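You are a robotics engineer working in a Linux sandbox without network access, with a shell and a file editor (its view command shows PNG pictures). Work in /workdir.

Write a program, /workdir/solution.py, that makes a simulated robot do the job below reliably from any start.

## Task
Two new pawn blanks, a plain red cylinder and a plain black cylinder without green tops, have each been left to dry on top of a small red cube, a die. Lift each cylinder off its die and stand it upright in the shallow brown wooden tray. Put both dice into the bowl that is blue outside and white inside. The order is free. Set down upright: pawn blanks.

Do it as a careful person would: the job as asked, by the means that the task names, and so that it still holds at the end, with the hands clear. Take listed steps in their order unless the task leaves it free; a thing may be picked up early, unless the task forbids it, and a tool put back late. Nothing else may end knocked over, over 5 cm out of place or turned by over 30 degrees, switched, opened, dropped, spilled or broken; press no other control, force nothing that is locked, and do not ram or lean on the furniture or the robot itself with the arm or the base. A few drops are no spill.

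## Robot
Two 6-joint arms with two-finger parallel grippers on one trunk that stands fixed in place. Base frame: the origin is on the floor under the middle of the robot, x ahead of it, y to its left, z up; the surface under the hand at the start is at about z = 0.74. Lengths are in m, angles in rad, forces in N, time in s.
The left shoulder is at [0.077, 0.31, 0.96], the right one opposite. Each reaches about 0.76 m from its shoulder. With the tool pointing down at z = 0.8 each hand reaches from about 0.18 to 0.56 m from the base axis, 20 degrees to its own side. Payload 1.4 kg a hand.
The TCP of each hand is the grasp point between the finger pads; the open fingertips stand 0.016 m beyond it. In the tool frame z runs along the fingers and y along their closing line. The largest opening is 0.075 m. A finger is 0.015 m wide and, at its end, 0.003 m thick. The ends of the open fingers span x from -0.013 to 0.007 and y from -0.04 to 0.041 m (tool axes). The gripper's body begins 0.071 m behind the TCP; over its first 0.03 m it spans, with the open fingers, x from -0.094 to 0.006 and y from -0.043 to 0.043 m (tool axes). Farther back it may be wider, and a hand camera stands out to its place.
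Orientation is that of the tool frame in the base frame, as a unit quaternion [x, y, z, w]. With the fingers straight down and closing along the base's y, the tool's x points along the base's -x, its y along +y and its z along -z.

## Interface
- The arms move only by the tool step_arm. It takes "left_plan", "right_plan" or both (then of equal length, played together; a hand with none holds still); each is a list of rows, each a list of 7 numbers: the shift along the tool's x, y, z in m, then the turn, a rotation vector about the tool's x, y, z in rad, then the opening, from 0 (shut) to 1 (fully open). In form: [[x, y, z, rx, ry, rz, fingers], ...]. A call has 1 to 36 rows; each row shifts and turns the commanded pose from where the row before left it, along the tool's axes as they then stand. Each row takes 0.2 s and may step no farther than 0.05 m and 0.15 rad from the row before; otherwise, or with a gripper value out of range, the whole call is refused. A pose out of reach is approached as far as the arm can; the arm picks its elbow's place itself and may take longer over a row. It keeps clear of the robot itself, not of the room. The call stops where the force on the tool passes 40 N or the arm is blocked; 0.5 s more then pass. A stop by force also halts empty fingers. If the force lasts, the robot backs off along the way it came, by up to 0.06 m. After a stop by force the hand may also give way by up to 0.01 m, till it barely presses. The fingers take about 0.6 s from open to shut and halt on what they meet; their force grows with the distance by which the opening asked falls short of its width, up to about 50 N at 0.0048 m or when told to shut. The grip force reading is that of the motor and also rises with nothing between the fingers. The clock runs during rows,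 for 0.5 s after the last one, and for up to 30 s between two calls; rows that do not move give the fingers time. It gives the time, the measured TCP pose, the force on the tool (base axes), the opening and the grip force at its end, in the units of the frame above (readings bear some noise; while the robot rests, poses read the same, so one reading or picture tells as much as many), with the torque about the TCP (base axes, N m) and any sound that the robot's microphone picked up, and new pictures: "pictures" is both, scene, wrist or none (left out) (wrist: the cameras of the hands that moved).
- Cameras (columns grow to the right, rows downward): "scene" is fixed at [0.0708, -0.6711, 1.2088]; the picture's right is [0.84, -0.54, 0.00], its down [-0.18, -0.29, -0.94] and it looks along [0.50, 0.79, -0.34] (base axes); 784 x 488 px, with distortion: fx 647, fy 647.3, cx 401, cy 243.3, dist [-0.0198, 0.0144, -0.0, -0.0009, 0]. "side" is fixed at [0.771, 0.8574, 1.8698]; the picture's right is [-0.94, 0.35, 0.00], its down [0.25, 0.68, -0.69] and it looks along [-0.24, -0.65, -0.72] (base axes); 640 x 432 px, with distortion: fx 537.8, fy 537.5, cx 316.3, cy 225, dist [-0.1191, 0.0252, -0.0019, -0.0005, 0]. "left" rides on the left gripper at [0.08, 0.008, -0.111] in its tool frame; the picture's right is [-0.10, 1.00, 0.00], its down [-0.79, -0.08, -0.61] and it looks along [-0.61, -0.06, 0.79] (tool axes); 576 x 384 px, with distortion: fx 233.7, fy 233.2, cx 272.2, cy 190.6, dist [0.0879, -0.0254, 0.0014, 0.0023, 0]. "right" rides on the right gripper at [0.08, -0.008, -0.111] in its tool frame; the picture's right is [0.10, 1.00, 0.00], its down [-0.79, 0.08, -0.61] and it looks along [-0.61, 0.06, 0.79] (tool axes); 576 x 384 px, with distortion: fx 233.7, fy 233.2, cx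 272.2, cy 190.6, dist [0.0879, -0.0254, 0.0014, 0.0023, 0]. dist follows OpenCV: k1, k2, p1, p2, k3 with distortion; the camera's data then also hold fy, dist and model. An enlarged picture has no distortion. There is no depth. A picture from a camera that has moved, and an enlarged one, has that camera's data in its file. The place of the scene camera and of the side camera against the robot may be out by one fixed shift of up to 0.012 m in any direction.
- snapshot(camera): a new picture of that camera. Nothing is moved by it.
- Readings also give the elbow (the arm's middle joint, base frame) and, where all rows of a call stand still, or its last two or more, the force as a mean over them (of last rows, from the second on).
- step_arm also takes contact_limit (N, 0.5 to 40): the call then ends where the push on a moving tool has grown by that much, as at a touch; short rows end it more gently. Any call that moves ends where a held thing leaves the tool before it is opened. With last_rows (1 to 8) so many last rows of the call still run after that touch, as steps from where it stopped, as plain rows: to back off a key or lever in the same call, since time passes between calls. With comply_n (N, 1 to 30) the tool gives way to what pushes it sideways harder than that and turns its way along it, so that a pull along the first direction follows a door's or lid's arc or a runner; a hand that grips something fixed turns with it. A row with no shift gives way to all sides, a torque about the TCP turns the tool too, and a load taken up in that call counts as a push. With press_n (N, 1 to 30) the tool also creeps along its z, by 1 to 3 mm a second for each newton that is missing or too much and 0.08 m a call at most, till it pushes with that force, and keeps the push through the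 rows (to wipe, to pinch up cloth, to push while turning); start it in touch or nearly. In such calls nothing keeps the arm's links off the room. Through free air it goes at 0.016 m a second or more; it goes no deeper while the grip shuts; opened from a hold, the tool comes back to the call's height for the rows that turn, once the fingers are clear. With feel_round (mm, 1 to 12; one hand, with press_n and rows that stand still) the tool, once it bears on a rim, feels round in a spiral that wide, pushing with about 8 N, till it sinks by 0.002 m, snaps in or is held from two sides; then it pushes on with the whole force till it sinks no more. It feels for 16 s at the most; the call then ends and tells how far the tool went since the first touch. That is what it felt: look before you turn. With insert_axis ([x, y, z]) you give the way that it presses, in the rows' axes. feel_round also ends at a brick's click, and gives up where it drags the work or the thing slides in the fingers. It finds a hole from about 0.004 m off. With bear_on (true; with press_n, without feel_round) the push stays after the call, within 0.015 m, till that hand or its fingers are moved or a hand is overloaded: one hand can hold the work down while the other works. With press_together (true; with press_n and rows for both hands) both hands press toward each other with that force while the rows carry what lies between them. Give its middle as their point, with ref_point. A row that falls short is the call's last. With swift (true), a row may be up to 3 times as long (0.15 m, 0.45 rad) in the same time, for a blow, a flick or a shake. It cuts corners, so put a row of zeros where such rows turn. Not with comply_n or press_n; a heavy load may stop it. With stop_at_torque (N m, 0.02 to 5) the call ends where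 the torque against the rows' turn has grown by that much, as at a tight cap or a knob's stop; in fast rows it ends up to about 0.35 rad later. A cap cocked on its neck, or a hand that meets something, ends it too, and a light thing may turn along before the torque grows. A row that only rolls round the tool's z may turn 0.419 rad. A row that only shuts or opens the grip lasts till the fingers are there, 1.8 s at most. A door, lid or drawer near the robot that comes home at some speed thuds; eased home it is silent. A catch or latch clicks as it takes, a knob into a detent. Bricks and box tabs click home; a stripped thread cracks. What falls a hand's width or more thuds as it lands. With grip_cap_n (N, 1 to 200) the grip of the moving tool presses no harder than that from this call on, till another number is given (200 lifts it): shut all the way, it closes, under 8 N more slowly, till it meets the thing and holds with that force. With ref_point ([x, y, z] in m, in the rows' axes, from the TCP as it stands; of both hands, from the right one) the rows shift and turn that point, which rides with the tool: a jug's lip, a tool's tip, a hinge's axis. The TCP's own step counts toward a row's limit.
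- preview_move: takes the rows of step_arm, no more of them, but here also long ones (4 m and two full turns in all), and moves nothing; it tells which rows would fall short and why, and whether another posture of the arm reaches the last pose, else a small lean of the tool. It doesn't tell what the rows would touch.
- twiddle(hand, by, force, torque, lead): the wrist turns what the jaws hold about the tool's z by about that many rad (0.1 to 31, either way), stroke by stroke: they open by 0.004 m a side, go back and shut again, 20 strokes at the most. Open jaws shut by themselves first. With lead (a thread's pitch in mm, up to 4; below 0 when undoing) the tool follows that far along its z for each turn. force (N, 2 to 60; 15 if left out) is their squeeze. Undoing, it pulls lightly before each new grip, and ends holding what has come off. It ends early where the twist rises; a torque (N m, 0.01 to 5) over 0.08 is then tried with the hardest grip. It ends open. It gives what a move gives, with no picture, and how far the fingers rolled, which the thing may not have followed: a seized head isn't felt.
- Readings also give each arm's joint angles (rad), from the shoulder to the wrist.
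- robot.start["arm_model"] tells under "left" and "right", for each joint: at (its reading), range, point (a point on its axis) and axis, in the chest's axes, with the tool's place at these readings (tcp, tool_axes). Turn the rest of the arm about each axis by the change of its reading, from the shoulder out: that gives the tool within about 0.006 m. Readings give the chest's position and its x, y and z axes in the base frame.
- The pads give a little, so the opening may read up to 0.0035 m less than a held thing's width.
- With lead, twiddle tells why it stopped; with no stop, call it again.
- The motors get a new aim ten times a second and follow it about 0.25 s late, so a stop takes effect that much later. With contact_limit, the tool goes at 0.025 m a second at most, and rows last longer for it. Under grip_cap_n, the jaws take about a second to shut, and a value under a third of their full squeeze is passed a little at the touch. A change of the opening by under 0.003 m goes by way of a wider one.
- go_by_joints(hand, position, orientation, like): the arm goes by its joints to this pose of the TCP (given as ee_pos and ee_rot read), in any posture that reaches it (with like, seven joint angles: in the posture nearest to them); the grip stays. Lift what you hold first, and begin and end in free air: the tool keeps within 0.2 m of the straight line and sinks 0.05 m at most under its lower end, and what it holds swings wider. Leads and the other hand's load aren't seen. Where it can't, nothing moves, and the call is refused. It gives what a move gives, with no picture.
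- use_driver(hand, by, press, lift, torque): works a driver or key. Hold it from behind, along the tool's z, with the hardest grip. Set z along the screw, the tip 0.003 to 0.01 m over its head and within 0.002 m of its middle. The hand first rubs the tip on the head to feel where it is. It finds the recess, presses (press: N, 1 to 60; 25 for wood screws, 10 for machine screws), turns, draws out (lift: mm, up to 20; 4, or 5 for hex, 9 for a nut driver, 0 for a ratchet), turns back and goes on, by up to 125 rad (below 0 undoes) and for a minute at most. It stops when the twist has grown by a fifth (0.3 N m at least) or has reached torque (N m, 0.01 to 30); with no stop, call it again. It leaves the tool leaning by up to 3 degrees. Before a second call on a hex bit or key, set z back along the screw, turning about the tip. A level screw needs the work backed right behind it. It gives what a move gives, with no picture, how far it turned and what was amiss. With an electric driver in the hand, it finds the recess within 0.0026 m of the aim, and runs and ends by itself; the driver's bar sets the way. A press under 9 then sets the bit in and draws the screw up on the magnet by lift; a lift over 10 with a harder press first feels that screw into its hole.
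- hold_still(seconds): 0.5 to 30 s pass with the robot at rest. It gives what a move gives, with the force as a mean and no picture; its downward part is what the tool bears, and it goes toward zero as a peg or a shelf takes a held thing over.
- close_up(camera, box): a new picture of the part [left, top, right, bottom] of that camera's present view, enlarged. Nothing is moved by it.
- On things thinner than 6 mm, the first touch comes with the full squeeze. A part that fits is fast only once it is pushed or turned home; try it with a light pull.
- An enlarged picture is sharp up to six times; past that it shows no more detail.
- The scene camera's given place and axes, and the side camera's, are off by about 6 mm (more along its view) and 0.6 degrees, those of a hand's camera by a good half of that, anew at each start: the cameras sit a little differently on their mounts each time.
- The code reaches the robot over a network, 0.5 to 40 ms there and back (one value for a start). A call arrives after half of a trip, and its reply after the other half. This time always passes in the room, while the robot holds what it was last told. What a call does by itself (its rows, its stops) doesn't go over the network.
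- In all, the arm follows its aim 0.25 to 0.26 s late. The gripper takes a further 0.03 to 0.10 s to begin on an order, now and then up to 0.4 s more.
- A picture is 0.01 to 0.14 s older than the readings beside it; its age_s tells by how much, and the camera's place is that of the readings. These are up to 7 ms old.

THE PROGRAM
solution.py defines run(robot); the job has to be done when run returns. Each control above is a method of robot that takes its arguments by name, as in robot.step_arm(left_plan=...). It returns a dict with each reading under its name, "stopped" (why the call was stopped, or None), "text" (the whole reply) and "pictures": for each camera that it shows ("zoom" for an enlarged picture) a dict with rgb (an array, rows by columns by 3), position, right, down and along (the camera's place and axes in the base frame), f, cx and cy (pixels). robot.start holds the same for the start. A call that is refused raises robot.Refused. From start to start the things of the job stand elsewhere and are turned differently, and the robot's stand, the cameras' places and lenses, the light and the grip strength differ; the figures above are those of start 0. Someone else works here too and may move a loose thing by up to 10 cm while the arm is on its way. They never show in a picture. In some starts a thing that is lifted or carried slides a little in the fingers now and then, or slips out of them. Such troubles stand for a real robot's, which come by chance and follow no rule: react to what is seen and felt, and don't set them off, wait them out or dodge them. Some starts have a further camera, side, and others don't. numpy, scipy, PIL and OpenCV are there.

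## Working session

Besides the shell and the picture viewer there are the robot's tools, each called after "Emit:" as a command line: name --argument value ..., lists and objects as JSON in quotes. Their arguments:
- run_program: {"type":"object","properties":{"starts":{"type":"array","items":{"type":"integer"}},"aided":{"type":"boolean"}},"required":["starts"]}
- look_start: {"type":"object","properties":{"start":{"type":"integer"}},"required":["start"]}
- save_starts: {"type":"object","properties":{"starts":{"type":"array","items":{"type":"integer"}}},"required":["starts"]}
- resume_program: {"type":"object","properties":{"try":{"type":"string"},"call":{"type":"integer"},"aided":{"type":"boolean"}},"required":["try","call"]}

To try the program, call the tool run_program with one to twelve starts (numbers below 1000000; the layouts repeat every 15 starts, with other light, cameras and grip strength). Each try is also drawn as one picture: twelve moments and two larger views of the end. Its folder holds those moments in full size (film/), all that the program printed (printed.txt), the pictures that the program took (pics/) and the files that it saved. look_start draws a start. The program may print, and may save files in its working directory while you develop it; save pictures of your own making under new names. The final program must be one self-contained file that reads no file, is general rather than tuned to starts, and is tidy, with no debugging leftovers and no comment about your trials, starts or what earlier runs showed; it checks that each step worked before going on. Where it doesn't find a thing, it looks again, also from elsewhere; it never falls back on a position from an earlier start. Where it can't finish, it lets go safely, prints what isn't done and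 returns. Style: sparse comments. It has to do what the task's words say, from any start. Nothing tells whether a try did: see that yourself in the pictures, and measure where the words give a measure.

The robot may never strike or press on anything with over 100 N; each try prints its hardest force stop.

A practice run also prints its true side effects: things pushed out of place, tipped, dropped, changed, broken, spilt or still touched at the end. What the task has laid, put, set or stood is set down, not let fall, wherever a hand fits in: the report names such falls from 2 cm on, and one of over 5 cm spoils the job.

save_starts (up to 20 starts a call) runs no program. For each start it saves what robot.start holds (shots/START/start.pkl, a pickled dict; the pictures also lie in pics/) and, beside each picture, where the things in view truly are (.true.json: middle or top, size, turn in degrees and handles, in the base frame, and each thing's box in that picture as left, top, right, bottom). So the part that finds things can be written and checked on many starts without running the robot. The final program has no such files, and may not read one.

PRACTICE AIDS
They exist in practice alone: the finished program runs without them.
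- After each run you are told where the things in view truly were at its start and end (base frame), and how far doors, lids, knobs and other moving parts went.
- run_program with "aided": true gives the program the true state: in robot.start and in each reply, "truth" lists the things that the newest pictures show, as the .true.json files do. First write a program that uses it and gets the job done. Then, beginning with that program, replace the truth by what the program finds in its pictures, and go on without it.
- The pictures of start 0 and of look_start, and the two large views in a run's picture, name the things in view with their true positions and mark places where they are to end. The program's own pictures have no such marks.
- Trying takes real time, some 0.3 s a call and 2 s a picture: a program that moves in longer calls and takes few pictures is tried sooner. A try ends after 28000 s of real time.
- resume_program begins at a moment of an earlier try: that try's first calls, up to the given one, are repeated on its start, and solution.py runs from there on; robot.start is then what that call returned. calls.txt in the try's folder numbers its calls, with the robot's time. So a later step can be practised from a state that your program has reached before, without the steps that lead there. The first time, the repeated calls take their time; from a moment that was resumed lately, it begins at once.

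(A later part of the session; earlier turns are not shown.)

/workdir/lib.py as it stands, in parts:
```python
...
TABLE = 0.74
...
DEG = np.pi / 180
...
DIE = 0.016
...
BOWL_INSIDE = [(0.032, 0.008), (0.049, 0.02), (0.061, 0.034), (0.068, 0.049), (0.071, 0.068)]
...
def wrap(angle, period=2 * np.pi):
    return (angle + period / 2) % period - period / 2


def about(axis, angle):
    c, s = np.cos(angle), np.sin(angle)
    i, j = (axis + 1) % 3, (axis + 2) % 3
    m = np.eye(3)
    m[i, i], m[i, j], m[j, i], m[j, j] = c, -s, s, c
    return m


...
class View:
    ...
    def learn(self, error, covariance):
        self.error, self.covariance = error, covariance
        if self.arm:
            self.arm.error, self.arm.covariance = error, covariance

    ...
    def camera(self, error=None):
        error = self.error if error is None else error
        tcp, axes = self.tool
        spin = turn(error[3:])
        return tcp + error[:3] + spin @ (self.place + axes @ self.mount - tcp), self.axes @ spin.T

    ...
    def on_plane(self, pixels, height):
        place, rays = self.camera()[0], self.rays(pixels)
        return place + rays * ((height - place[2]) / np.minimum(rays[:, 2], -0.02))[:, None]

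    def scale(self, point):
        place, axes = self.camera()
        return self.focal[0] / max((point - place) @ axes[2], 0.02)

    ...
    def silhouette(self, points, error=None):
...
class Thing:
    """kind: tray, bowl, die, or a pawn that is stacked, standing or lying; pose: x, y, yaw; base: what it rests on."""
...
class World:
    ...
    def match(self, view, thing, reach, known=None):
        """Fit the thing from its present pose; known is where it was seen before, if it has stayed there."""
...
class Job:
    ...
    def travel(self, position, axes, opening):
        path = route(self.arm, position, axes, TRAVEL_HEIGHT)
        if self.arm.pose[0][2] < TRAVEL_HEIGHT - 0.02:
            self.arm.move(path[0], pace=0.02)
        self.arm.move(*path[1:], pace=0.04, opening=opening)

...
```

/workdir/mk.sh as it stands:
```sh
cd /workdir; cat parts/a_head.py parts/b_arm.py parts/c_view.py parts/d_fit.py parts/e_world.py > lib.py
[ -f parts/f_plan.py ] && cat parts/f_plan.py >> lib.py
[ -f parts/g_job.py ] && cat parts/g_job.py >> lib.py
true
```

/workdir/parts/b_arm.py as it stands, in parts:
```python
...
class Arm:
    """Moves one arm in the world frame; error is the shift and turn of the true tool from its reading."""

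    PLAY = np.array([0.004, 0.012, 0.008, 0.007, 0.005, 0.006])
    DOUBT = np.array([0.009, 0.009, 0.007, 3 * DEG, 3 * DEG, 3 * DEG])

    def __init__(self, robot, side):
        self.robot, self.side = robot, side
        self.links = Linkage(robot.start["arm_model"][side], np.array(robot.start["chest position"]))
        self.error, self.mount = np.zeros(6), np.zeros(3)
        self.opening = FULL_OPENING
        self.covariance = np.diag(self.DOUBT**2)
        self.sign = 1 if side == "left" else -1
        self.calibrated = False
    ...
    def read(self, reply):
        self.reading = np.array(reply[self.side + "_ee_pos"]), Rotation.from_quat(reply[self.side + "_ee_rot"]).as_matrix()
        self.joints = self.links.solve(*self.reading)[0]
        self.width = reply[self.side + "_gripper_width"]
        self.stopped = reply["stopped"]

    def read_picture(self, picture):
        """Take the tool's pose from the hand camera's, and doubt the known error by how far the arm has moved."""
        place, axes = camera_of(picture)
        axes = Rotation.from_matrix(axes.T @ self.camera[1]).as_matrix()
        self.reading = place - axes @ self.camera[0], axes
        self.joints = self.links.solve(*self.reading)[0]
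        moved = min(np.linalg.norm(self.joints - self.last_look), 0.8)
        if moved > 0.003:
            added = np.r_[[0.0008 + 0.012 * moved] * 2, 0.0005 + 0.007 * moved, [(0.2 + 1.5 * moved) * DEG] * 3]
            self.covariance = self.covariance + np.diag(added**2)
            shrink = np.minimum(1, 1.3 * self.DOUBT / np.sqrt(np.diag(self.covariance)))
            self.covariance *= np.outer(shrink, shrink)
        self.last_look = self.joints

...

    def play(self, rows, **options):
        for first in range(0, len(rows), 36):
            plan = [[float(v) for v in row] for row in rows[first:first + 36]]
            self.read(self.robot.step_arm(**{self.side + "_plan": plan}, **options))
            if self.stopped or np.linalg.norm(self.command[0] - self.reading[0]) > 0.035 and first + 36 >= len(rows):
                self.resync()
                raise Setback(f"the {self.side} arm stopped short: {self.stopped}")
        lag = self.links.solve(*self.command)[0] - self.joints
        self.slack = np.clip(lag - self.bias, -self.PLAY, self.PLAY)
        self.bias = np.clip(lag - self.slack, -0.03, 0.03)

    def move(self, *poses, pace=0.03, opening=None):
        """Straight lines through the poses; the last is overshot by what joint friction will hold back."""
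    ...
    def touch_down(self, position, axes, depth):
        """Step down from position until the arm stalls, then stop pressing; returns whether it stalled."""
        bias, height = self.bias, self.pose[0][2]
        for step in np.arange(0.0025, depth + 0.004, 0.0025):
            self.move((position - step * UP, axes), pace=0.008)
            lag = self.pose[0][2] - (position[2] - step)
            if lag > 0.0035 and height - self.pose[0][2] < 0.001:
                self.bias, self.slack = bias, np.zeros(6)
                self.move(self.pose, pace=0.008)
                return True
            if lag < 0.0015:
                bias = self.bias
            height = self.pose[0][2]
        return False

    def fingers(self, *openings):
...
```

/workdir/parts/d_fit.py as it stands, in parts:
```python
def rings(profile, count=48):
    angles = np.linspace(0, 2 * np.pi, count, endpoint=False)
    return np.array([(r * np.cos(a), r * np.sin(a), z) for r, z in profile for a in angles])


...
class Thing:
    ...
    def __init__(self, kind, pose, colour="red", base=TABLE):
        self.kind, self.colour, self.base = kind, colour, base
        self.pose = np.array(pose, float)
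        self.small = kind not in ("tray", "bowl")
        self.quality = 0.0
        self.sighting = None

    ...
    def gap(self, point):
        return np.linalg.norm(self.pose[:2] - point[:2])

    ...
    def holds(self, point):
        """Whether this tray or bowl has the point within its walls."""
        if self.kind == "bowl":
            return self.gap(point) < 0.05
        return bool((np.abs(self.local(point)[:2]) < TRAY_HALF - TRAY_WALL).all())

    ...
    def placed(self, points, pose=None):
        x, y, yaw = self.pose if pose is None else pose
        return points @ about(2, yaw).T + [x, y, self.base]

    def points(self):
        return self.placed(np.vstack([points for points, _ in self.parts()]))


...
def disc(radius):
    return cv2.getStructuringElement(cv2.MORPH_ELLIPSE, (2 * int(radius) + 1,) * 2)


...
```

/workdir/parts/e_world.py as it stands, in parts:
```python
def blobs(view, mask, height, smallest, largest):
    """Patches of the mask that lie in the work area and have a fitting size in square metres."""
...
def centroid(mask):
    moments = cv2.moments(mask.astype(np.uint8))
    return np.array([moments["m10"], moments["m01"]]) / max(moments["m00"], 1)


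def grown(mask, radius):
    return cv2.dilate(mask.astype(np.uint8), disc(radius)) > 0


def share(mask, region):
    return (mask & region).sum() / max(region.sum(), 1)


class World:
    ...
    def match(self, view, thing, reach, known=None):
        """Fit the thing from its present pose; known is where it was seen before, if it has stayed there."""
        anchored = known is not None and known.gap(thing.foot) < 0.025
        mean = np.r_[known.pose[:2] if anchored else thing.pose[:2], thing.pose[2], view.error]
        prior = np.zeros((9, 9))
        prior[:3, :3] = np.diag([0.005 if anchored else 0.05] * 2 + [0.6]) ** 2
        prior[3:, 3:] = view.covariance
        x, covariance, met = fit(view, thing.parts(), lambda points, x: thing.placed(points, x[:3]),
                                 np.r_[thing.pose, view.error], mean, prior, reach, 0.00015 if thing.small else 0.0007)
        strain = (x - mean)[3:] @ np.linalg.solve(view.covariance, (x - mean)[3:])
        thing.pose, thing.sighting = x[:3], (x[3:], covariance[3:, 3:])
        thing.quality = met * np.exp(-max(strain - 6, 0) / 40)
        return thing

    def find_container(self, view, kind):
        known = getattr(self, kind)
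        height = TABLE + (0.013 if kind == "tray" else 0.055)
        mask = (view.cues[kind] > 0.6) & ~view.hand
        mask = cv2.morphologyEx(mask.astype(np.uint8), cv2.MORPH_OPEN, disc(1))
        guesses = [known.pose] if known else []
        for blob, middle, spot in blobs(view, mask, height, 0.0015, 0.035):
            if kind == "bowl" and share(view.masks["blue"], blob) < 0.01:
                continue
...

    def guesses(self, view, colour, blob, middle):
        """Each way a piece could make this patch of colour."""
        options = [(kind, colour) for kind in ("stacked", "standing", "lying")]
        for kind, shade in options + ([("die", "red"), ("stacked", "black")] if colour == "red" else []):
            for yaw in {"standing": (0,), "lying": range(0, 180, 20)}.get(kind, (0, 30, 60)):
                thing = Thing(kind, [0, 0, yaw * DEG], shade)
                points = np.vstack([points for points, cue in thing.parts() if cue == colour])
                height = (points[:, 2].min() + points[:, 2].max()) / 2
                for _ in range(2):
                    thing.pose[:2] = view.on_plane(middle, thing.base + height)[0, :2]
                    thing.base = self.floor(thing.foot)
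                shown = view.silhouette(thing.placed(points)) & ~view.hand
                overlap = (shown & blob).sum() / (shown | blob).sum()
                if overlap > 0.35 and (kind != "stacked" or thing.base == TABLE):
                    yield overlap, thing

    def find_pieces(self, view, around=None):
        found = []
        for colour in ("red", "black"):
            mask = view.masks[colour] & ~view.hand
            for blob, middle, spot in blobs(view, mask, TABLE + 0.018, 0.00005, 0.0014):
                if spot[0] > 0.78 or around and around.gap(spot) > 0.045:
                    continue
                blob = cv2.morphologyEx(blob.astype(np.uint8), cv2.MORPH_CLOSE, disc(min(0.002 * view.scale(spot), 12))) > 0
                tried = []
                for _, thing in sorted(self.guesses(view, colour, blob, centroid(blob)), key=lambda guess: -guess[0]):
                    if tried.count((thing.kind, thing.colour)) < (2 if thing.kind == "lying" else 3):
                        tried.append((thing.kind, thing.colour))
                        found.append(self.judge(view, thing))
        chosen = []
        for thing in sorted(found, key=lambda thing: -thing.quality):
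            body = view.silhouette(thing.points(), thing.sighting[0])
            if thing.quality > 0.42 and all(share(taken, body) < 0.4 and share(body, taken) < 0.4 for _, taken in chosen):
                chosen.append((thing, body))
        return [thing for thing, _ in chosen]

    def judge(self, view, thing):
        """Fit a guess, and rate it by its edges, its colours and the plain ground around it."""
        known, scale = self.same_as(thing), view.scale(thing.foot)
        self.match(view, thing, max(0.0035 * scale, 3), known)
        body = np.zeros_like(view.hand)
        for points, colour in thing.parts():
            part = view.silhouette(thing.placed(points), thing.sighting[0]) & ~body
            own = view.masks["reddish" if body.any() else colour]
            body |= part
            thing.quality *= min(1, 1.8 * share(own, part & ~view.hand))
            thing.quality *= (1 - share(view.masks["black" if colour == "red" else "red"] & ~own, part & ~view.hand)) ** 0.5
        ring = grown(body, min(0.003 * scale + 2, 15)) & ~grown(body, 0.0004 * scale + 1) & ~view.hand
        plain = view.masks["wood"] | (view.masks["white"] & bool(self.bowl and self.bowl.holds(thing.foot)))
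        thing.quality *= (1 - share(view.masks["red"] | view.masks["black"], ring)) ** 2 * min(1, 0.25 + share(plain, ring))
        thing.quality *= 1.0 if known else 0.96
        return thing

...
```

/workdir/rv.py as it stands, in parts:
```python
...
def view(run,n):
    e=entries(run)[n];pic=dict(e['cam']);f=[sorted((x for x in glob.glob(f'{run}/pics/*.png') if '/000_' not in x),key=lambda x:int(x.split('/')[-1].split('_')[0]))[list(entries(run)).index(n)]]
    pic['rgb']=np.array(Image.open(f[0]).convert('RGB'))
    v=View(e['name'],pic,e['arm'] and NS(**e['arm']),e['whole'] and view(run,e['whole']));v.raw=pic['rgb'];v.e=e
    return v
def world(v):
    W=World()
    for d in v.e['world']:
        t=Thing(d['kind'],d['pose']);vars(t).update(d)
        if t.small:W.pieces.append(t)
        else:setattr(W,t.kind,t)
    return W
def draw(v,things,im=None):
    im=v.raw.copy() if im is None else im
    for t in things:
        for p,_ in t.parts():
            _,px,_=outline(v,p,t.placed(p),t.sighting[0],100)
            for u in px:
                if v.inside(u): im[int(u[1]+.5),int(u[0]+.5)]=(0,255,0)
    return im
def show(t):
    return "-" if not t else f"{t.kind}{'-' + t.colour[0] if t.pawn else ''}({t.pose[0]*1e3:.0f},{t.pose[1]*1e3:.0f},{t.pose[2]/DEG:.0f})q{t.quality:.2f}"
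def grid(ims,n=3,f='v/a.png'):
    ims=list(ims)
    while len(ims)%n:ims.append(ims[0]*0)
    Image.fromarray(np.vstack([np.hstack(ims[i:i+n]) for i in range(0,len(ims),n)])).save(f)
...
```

View /workdir/v/b.png

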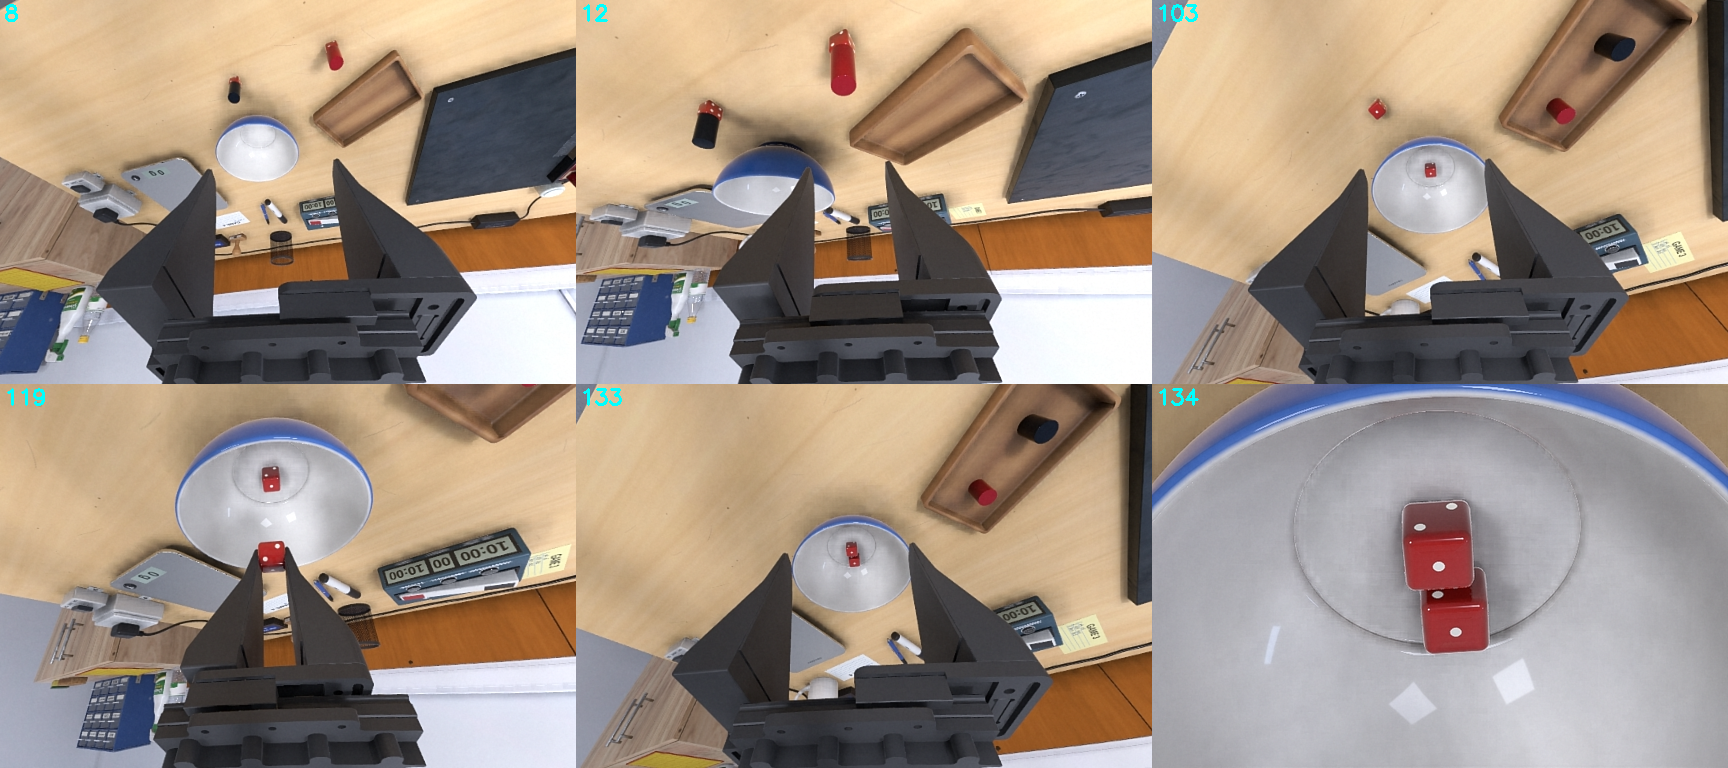

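```bash
cd /workdir && sh mk.sh && time python3 ev1.py; python3 tplan.py; python3 -c "
import json
for t in json.load(open('shots/0/pics/000_scene.true.json'))['things']: print(t)"
```

```text
 9:star0.84z0 10:stab0.76z-0 20:stab0.80z4 23:stab0.88z4 26:stab0.90z5 56:star0.83z-2 59:star0.86z-3 62:star0.87z-3 104:dier0.86z5 107:dier0.93z6 110:dier0.92z6
 9:star0.85z3 10:stab0.75z-2 13:star0.95z4 19:star0.89z4 22:star0.84z4 50:stab0.85z-3 59:stab0.85z-4
 9:star0.87z0 10:stab0.58z0 13:star0.86z-0 16:star0.89z-1 19:star0.84z-1 42:stab0.88z-4 45:stab0.82z-3 48:stab0.74z-3 75:dier0.91z0 78:dier0.94z1 81:dier0.90z1 106:dier0.88z-4 109:dier0.91z-2 112:dier0.79z-2
tray 8:0.95/11z1 12:0.91/3z-1 16:0.68/12z-0 19:0.60/5z3 37:0.55/5z5 51:0.84/14z4 55:0.96/12z-1 70:0.88/1z-3 83:0.86/3z2 87:0.95/4z2 103:0.59/5z1 117:0.67/10z1 131:0.80/15z-2
bowl 8:- 12:- 16:0.80/9z2 19:0.82/4z-2 37:- 51:0.79/12z1 55:0.78/26z1 70:- 83:- 87:- 103:0.76/5z-2 117:0.90/3z1 131:0.86/5z-3
tray 8:0.80/46z-1 12:0.97/16z4 15:0.89/11z4 29:0.89/6z5 41:0.93/11z3 43:- 47:0.69/65z-0 49:0.89/7z3 52:-
bowl 8:0.91/16z0 12:- 15:- 29:- 41:- 43:- 47:0.92/23z-2 49:- 52:-
tray 8:0.86/10z2 12:0.97/3z0 26:0.85/1z-0 39:0.89/3z-1 41:0.84/4z-0 59:0.77/1z0 72:0.92/2z1 88:- 103:0.91/5z-1 105:0.79/6z-2 119:-
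bowl 8:0.97/8z-3 12:- 26:- 39:0.89/9z-1 41:0.79/3z-1 59:- 72:0.84/6z-1 88:0.90/4z-4 103:0.92/4z-3 105:0.80/1z-3 119:0.89/2z-4
 0 | l   0 30 47 >t  15 30 15 d 0 | r   0 36 91 >t   0 36 19 d 0 | r -28 30 82 >b   0 30 15 d 0 | r -43 30 56 >b   0 22 11 d 0 0.6s
 1 | l   0 30 59 >t   0 30 17 d 0 | l   0 30 19 >t -15 30 18 d 0 | l  32 30 56 >b   0 30 15 d 0 | l  48 30 30 >b   0 22 11 d 0 0.7s
 2 | l   0 30 66 >t -15 30 15 d 0 | l   0 30 96 >t  30 30 16 d 0 | r  39 30 46 >b   0 30 15 d 0 | r -38 30 103 >b   0 18 15 d 0 1.0s
 3 | l   0 36 100 >t  15 36 18 d 0 | l   0 30 45 >t  15 30 18 d 0 | r -43 30 107 >b   0 30 15 d 0 | r -28 30 44 >b   0 18 15 d 0 1.0s
 4 | l  15 30 20 >t   0 30 15 d 0 | l   0 30 53 >t -15 30 15 d 0 | r -40 30 24 >b   0 34 15 d 0 | r -25 30 59 >b   0 30  8 d 8 0.9s
 5 | l   0 30 48 >t   0 30 17 d 0 | l   0 30 41 >t  15 30 18 d 0 | l  34 30 57 >b   0 38 13 d 0 | r -28 30 47 >b -25 18 12 d 0 0.8s
 6 | l   0 48 109 >t   0 51 15 d 0 | l   0 48 75 >t  15 51 11 d 0 | r -44 33 108 >b   0 38 13 d 0 | r -31 30 62 >b   0 30  8 d 8 5.1s
 7 | l   0 30 17 >t -15 30 15 d 0 | r   0 30 100 >t   0 30 20 d 0 | r -32 30 105 >b   0 30 15 d 0 | r -48 30 22 >b   0 18 15 d 0 0.5s
 8 | l   0 33 104 >t   0 33 18 d 0 | l   0 42 71 >t   0 45 17 d 0 | r  43 30 46 >b   0 30 15 d 0 | r -34 30 48 >b   0 18 15 d 0 2.7s
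 9 | l   0 36 61 >t   0 36 17 d 0 | l   0 30 86 >t   0 30 17 d 0 | r  37 39 23 >b   0 46  7 d16 | r -36 30 83 >b   0 46 17 d30 1.2s
10 | l   0 30 43 >t -15 30 17 d 0 | l  30 36 17 >t -30 36 15 d 0 | l  22 30 44 >b   0 30 15 d 0 | l  39 36 17 >b   0 18 15 d 0 1.5s
11 | l   0 33 105 >t   0 33 16 d 0 | l   0 33 17 >t -15 33 15 d 0 | l  38 30 95 >b   0 38 13 d 0 | r -32 33 19 >b -25 18 12 d 0 1.3s
12 | l   0 36 87 >t   0 36 18 d 0 | l   0 42 85 >t -30 42 14 d 0 | r -44 33 95 >b   0 38 13 d 0 | r -31 30 68 >b   0 34  9 d16 3.6s
13 | l   0 30 103 >t  15 30 17 d 0 | l   0 39 75 >t   0 39 15 d 0 | r  43 30 46 >b   0 34 15 d 0 | r -34 30 72 >b   0 26  8 d 0 2.0s
14 | l   0 30 27 >t -15 30 17 d 0 | r   0 33 31 >t -15 33 16 d 0 | r -28 30 33 >b   0 30 15 d 0 | r -43 30 33 >b   0 18 15 d 0 0.5s
{'name': 'pawn blank', 'centre': [0.43, 0.05, 0.771], 'size': [0.018, 0.018, 0.029], 'yaw': -90.0, 'tilt': 0, 'foot_top_z': [0.756, 0.785], 'box': [342, 326, 356, 351]}
{'name': 'piece tray', 'top': [0.586, 0.088, 0.745], 'size': [0.136, 0.086], 'yaw': 41.0}
{'name': 'pawn blank', 'centre': [0.43, -0.1, 0.771], 'size': [0.018, 0.018, 0.029], 'yaw': -90.0, 'tilt': 0, 'foot_top_z': [0.756, 0.785], 'box': [400, 374, 416, 404]}
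{'name': 'dice', 'centre': [0.43, 0.05, 0.748], 'size': [0.016, 0.016, 0.016], 'yaw': -90.0, 'tilt': 0, 'foot_top_z': [0.74, 0.756], 'box': [343, 349, 357, 361]}
{'name': 'bowl', 'centre': [0.623, -0.167, 0.774], 'size': [0.15, 0.148, 0.068], 'yaw': 15.0, 'tilt': 0, 'foot_top_z': [0.74, 0.808], 'box': [505, 314, 629, 403]}
{'name': 'dice', 'centre': [0.43, -0.1, 0.748], 'size': [0.016, 0.016, 0.016], 'yaw': -90.0, 'tilt': 0, 'foot_top_z': [0.74, 0.756], 'box': [400, 399, 417, 415]}
{'name': 'chess rook', 'centre': [0.655, 0.498, 0.795], 'size': [0.019, 0.019, 0.035], 'yaw': -91.0, 'tilt': 0, 'foot_top_z': [0.778, 0.813]}
{'name': 'kitchen scale tare button', 'centre': [0.559, -0.41, 0.759], 'handles': [[0.559, -0.41, 0.761]], 'moves': 'slides', 'axis': [0.0, 0.0, -1.0], 'now': -0.0, 'shut_open': [0.0, 0.002]}
{'name': 'chess pawn', 'centre': [0.654, 0.529, 0.793], 'size': [0.018, 0.018, 0.03], 'yaw': -98.0, 'tilt': 0, 'foot_top_z': [0.778, 0.807]}
real	0m13.124s
user	0m13.068s
sys	0m0.170s
```

```bash
cd /workdir && cat > dbg7.py <<'EOF'
from rv import *
ims=[]
for run,n,k in (('runs/006_start0',19,'tray'),('runs/006_start0',37,'tray'),('runs/006_start0',103,'tray'),('runs/006_start10',12,'bowl'),('runs/006_start0',87,'bowl'),('runs/006_start0',55,'bowl')):
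    v=view(run,n);W=world(v);t=getattr(W,k);t=Thing(k,t.pose);W.match(v,t,30,getattr(W,k))
    print(n,show(t))
    c=np.dstack([v.cues[k]*255]*3).astype(np.uint8);c[v.hand]=(0,0,128)
    ims+=[draw(v,[t]),draw(v,[t],c)]
grid([i[:260] for i in ims],2)
EOF
python3 dbg7.py
```

```text
19 tray(580,83,41)q0.84
37 tray(580,83,40)q0.75
103 tray(578,89,41)q0.90
12 bowl(543,-8,112)q0.68
87 bowl(619,-170,176)q0.67
55 bowl(618,-169,183)q0.75
```

View /workdir/v/a.png

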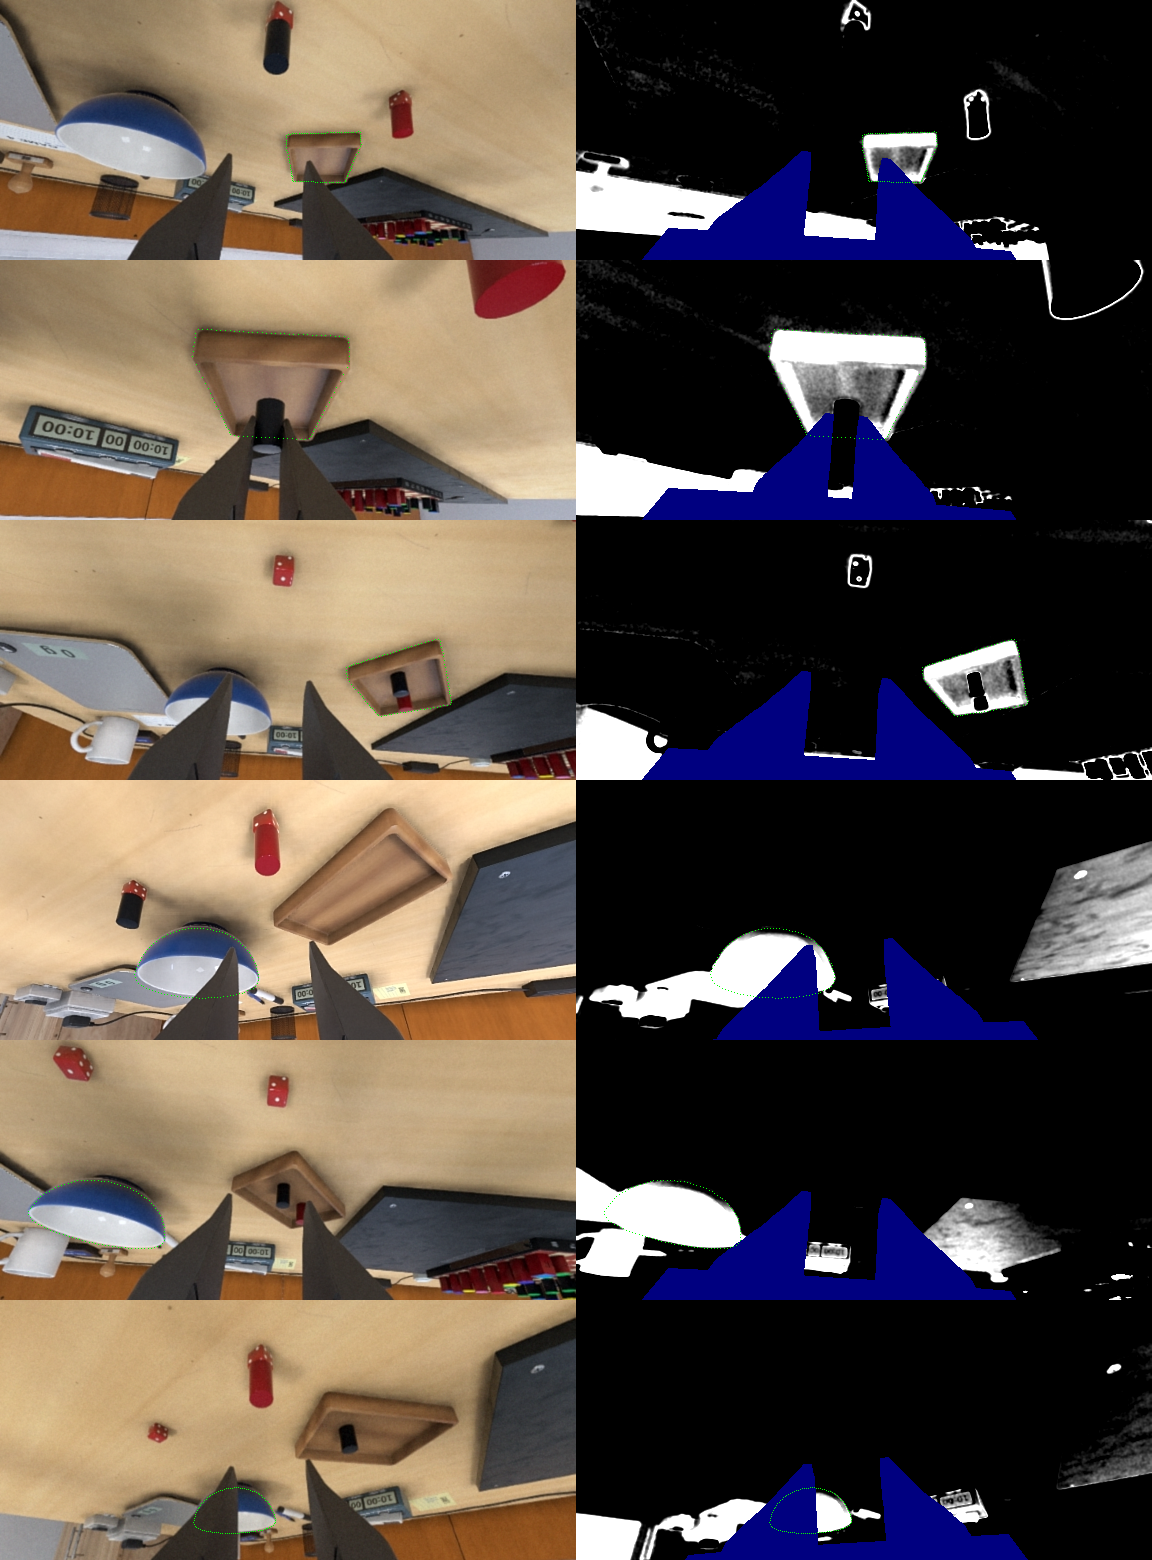

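```bash
cd /workdir && cp -r parts parts_old && python3 - <<'EOF'
import re
def sub(f,a,b,n=1):
    s=open(f).read(); assert s.count(a)>=1,(f,a); assert n==0 or s.count(a)==n,(f,a,s.count(a)); open(f,'w').write(s.replace(a,b))
f='parts/b_arm.py'
sub(f,'''    DOUBT = np.array([0.009, 0.009, 0.007, 3 * DEG, 3 * DEG, 3 * DEG])
''','''    DOUBT = np.array([0.008, 0.008, 0.006, 3 * DEG, 3 * DEG, 3 * DEG])
    MEMORY = np.array([1.5, 1.5, 1.5, 8.0, 8.0, 8.0])
''')
sub(f,'''and doubt the known error by how far the arm has moved."""''','''and let the known error fade as the joints travel."""''')
sub(f,'''        moved = min(np.linalg.norm(self.joints - self.last_look), 0.8)
        if moved > 0.003:
            added = np.r_[[0.0008 + 0.012 * moved] * 2, 0.0005 + 0.007 * moved, [(0.2 + 1.5 * moved) * DEG] * 3]
            self.covariance = self.covariance + np.diag(added**2)
            shrink = np.minimum(1, 1.3 * self.DOUBT / np.sqrt(np.diag(self.covariance)))
            self.covariance *= np.outer(shrink, shrink)
''','''        keep = np.exp(-np.linalg.norm(self.joints - self.last_look) / self.MEMORY)
        self.error = self.error * keep
        self.covariance = self.covariance * np.outer(keep, keep) + np.diag((1 - keep**2) * self.DOUBT**2)
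''')
sub(f,'''            self.read(self.robot.step_arm(**{self.side + "_plan": plan}, **options))
''','''            try:
                self.read(self.robot.step_arm(**{self.side + "_plan": plan}))
            except self.robot.Refused as refusal:
                self.stopped = str(refusal)
''')
sub(f,'def play(self, rows, **options):','def play(self, rows):')
sub(f,'''        """Step down from position until the arm stalls, then stop pressing; returns whether it stalled."""''',
'''        """Step down from position until the arm stalls, then stop pressing."""''')
sub(f,'''                self.move(self.pose, pace=0.008)
                return True
''','''                self.move(self.pose, pace=0.008)
                return
''')
sub(f,'''            height = self.pose[0][2]
        return False
''','''            height = self.pose[0][2]
''')

f='parts/d_fit.py'
sub(f,'''        self.quality = 0.0
''','''        self.quality, self.doubt = 0.0, 0.005
''')

f='parts/e_world.py'
sub(f,'''        anchored = known is not None and known.gap(thing.foot) < 0.025
''','''        anchored = known is not None and known.gap(thing.foot) < 0.018 + 1.5 * known.doubt
''')
sub(f,'[0.005 if anchored else 0.05]','[known.doubt if anchored else 0.05]')
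sub(f,'''        thing.quality = met *''','''        thing.doubt = np.clip(np.sqrt(covariance[0, 0] + covariance[1, 1]), 0.005, 0.02)
        thing.quality = met *''')
s=open(f).read()
a=s.index('    def find_container'); b=s.index('    def guesses')
s=s[:a]+'''    def container_guesses(self, view, kind):
        height = TABLE + (0.013 if kind == "tray" else 0.055)
        mask = cv2.morphologyEx(((view.cues[kind] > 0.6) & ~view.hand).astype(np.uint8), cv2.MORPH_OPEN, disc(1))
        for blob, _, _ in blobs(view, mask, height, 0.0015, 0.035):
            rim = np.argwhere(blob & grown(~blob, 1))[:, ::-1]
            (x, y), sides, angle = cv2.minAreaRect(view.on_plane(rim, height)[:, :2].astype(np.float32))
            if kind == "tray":
                yield from ((x, y, (angle + 90 * (sides[0] < sides[1]) + extra) * DEG) for extra in (0, 35, -35, 90))
            elif share(view.masks["blue"], blob) > 0.01:
                yield x, y, 0
        if kind == "bowl":
            for _, _, spot in blobs(view, view.masks["blue"] & ~view.hand, height, 0.0008, 0.012):
                away = (spot - view.camera()[0])[:2]
                yield *(spot[:2] + 0.045 * away / np.linalg.norm(away)), 0

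    def find_container(self, view, kind):
        known = getattr(self, kind)
        own = (view.cues[kind] > 0.15) | view.masks["red"] | view.masks["black"]
        telling = view.cues[kind] > 0.6 if kind == "tray" else view.masks["blue"]
        fits = []
        for pose in [*([known.pose] if known else []), *self.container_guesses(view, kind)]:
            thing = Thing(kind, pose)
            self.match(view, thing, min(0.03 * view.scale(thing.foot), 50), known)
            body = view.silhouette(thing.points(), thing.sighting[0]) & ~view.hand
            ring = grown(body, 6) & ~grown(body, 2) & ~view.hand
            thing.quality *= min(1, 1.15 * share(own, body)) ** 2 * min(1, 1.15 * share(~telling, ring)) ** 2
            if thing.quality > (0.45 if known and known.gap(thing.foot) < 0.025 else 0.65) and share(telling, body) > 0.01:
                fits.append(thing)
        if not fits:
            return None
        best = max(fits, key=lambda thing: thing.quality)
        view.learn(*best.sighting)
        for piece in self.pieces:
            if known and known.holds(piece.foot):
                change = wrap(best.pose[2] - known.pose[2], np.pi) if kind == "tray" else 0.0
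                piece.pose = np.r_[best.pose[:2] + (about(2, change) @ (piece.foot - known.foot))[:2], piece.pose[2] + change]
        setattr(self, kind, best)
        return best

    def bowl_mouth(self, view):
        return view.silhouette(self.bowl.placed(rings(BOWL_INSIDE[-1:])))

    def count_dice(self, view):
        """Enter the dice in the bowl by their red area, since they may touch."""
        red = cv2.morphologyEx(view.masks["red"].astype(np.uint8), cv2.MORPH_CLOSE, disc(0.002 * view.scale(self.bowl.foot)))
        red = (red > 0) & self.bowl_mouth(view) & ~view.hand
        base = TABLE + BOWL_INSIDE[0][1]
        spot = view.on_plane(centroid(red), base + DIE / 2)[0] if red.any() else self.bowl.foot
        single = np.mean([view.silhouette(Thing("die", [*spot[:2], yaw * DEG], base=base).points()).sum() for yaw in (0, 30, 60)])
        dice = [Thing("die", [*spot[:2], 0], base=base) for least in (0.45, 1.2) if red.sum() > least * single]
        self.pieces = [piece for piece in self.pieces if not self.bowl.holds(piece.foot)] + dice
        return dice

'''+s[b:]
open(f,'w').write(s)
sub(f,'''        found = []
        for colour in ("red", "black"):
            mask = view.masks[colour] & ~view.hand
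            for blob, middle, spot in blobs(view, mask, TABLE + 0.018, 0.00005, 0.0014):
                if spot[0] > 0.78 or around and around.gap(spot) > 0.045:
                    continue
''','''        """The pieces that show outside the bowl."""
        found = []
        hidden = view.hand | (self.bowl_mouth(view) if self.bowl else False)
        for colour in ("red", "black"):
            for blob, middle, spot in blobs(view, view.masks[colour] & ~hidden, TABLE + 0.018, 0.00005, 0.0014):
                if spot[0] > 0.78 or around and around.gap(spot) > 0.045:
                    continue
''')
sub(f,'''        plain = view.masks["wood"] | (view.masks["white"] & bool(self.bowl and self.bowl.holds(thing.foot)))
        thing.quality *= (1 - share(view.masks["red"] | view.masks["black"], ring)) ** 2 * min(1, 0.25 + share(plain, ring))
''','''        thing.quality *= (1 - share(view.masks["red"] | view.masks["black"], ring)) ** 2
        thing.quality *= min(1, 0.25 + share(view.masks["wood"], ring))
''')
EOF
sh mk.sh; python3 ev1.py
```

```text
 9:star0.84z0 10:stab0.76z-0 20:stab0.80z4 23:stab0.88z4 26:stab0.90z5 56:star0.83z-2 59:star0.86z-3 62:star0.87z-3 104:dier0.86z5 107:dier0.93z6 110:dier0.92z6
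 9:star0.85z3 10:stab0.75z-2 13:star0.95z4 19:star0.89z4 22:star0.84z4 50:stab0.85z-3 59:stab0.85z-4
 9:star0.87z0 10:stab0.58z0 13:star0.86z-0 16:star0.89z-1 19:star0.84z-1 42:stab0.88z-4 45:stab0.82z-3 48:stab0.74z-3 75:dier0.91z0 78:dier0.94z1 81:dier0.90z1 106:dier0.88z-4 109:dier0.91z-2 112:dier0.79z-2
tray 8:0.95/11z1 12:0.91/3z-1 16:0.78/12z-0 19:0.84/5z3 37:0.75/5z5 51:0.85/14z4 55:0.96/12z-1 70:0.88/1z-3 83:0.86/3z2 87:0.95/4z2 103:0.90/5z1 117:0.70/10z1 131:0.80/15z-2
bowl 8:- 12:- 16:0.81/9z2 19:0.85/4z-2 37:- 51:0.79/12z1 55:0.79/24z1 70:- 83:- 87:0.66/9z0 103:0.71/5z-2 117:0.90/3z1 131:0.86/5z-3
tray 8:0.80/46z-1 12:0.97/16z4 15:0.89/11z4 29:0.89/6z5 41:0.93/11z3 43:- 47:0.69/65z-0 49:0.89/7z3 52:-
bowl 8:0.90/15z1 12:0.68/18z-2 15:0.69/14z-3 29:- 41:- 43:0.70/7z3 47:0.91/22z-2 49:- 52:0.67/8z1
tray 8:0.86/10z2 12:0.97/3z0 26:0.85/1z-0 39:0.89/3z-1 41:0.96/4z-0 59:0.77/1z0 72:0.92/2z1 88:- 103:0.91/5z-1 105:0.94/6z-2 119:-
bowl 8:0.97/8z-3 12:0.67/2z-2 26:- 39:0.89/9z-1 41:0.83/2z-2 59:- 72:0.84/7z-1 88:0.89/4z-4 103:0.94/4z-3 105:0.84/2z-4 119:0.89/2z-4
```

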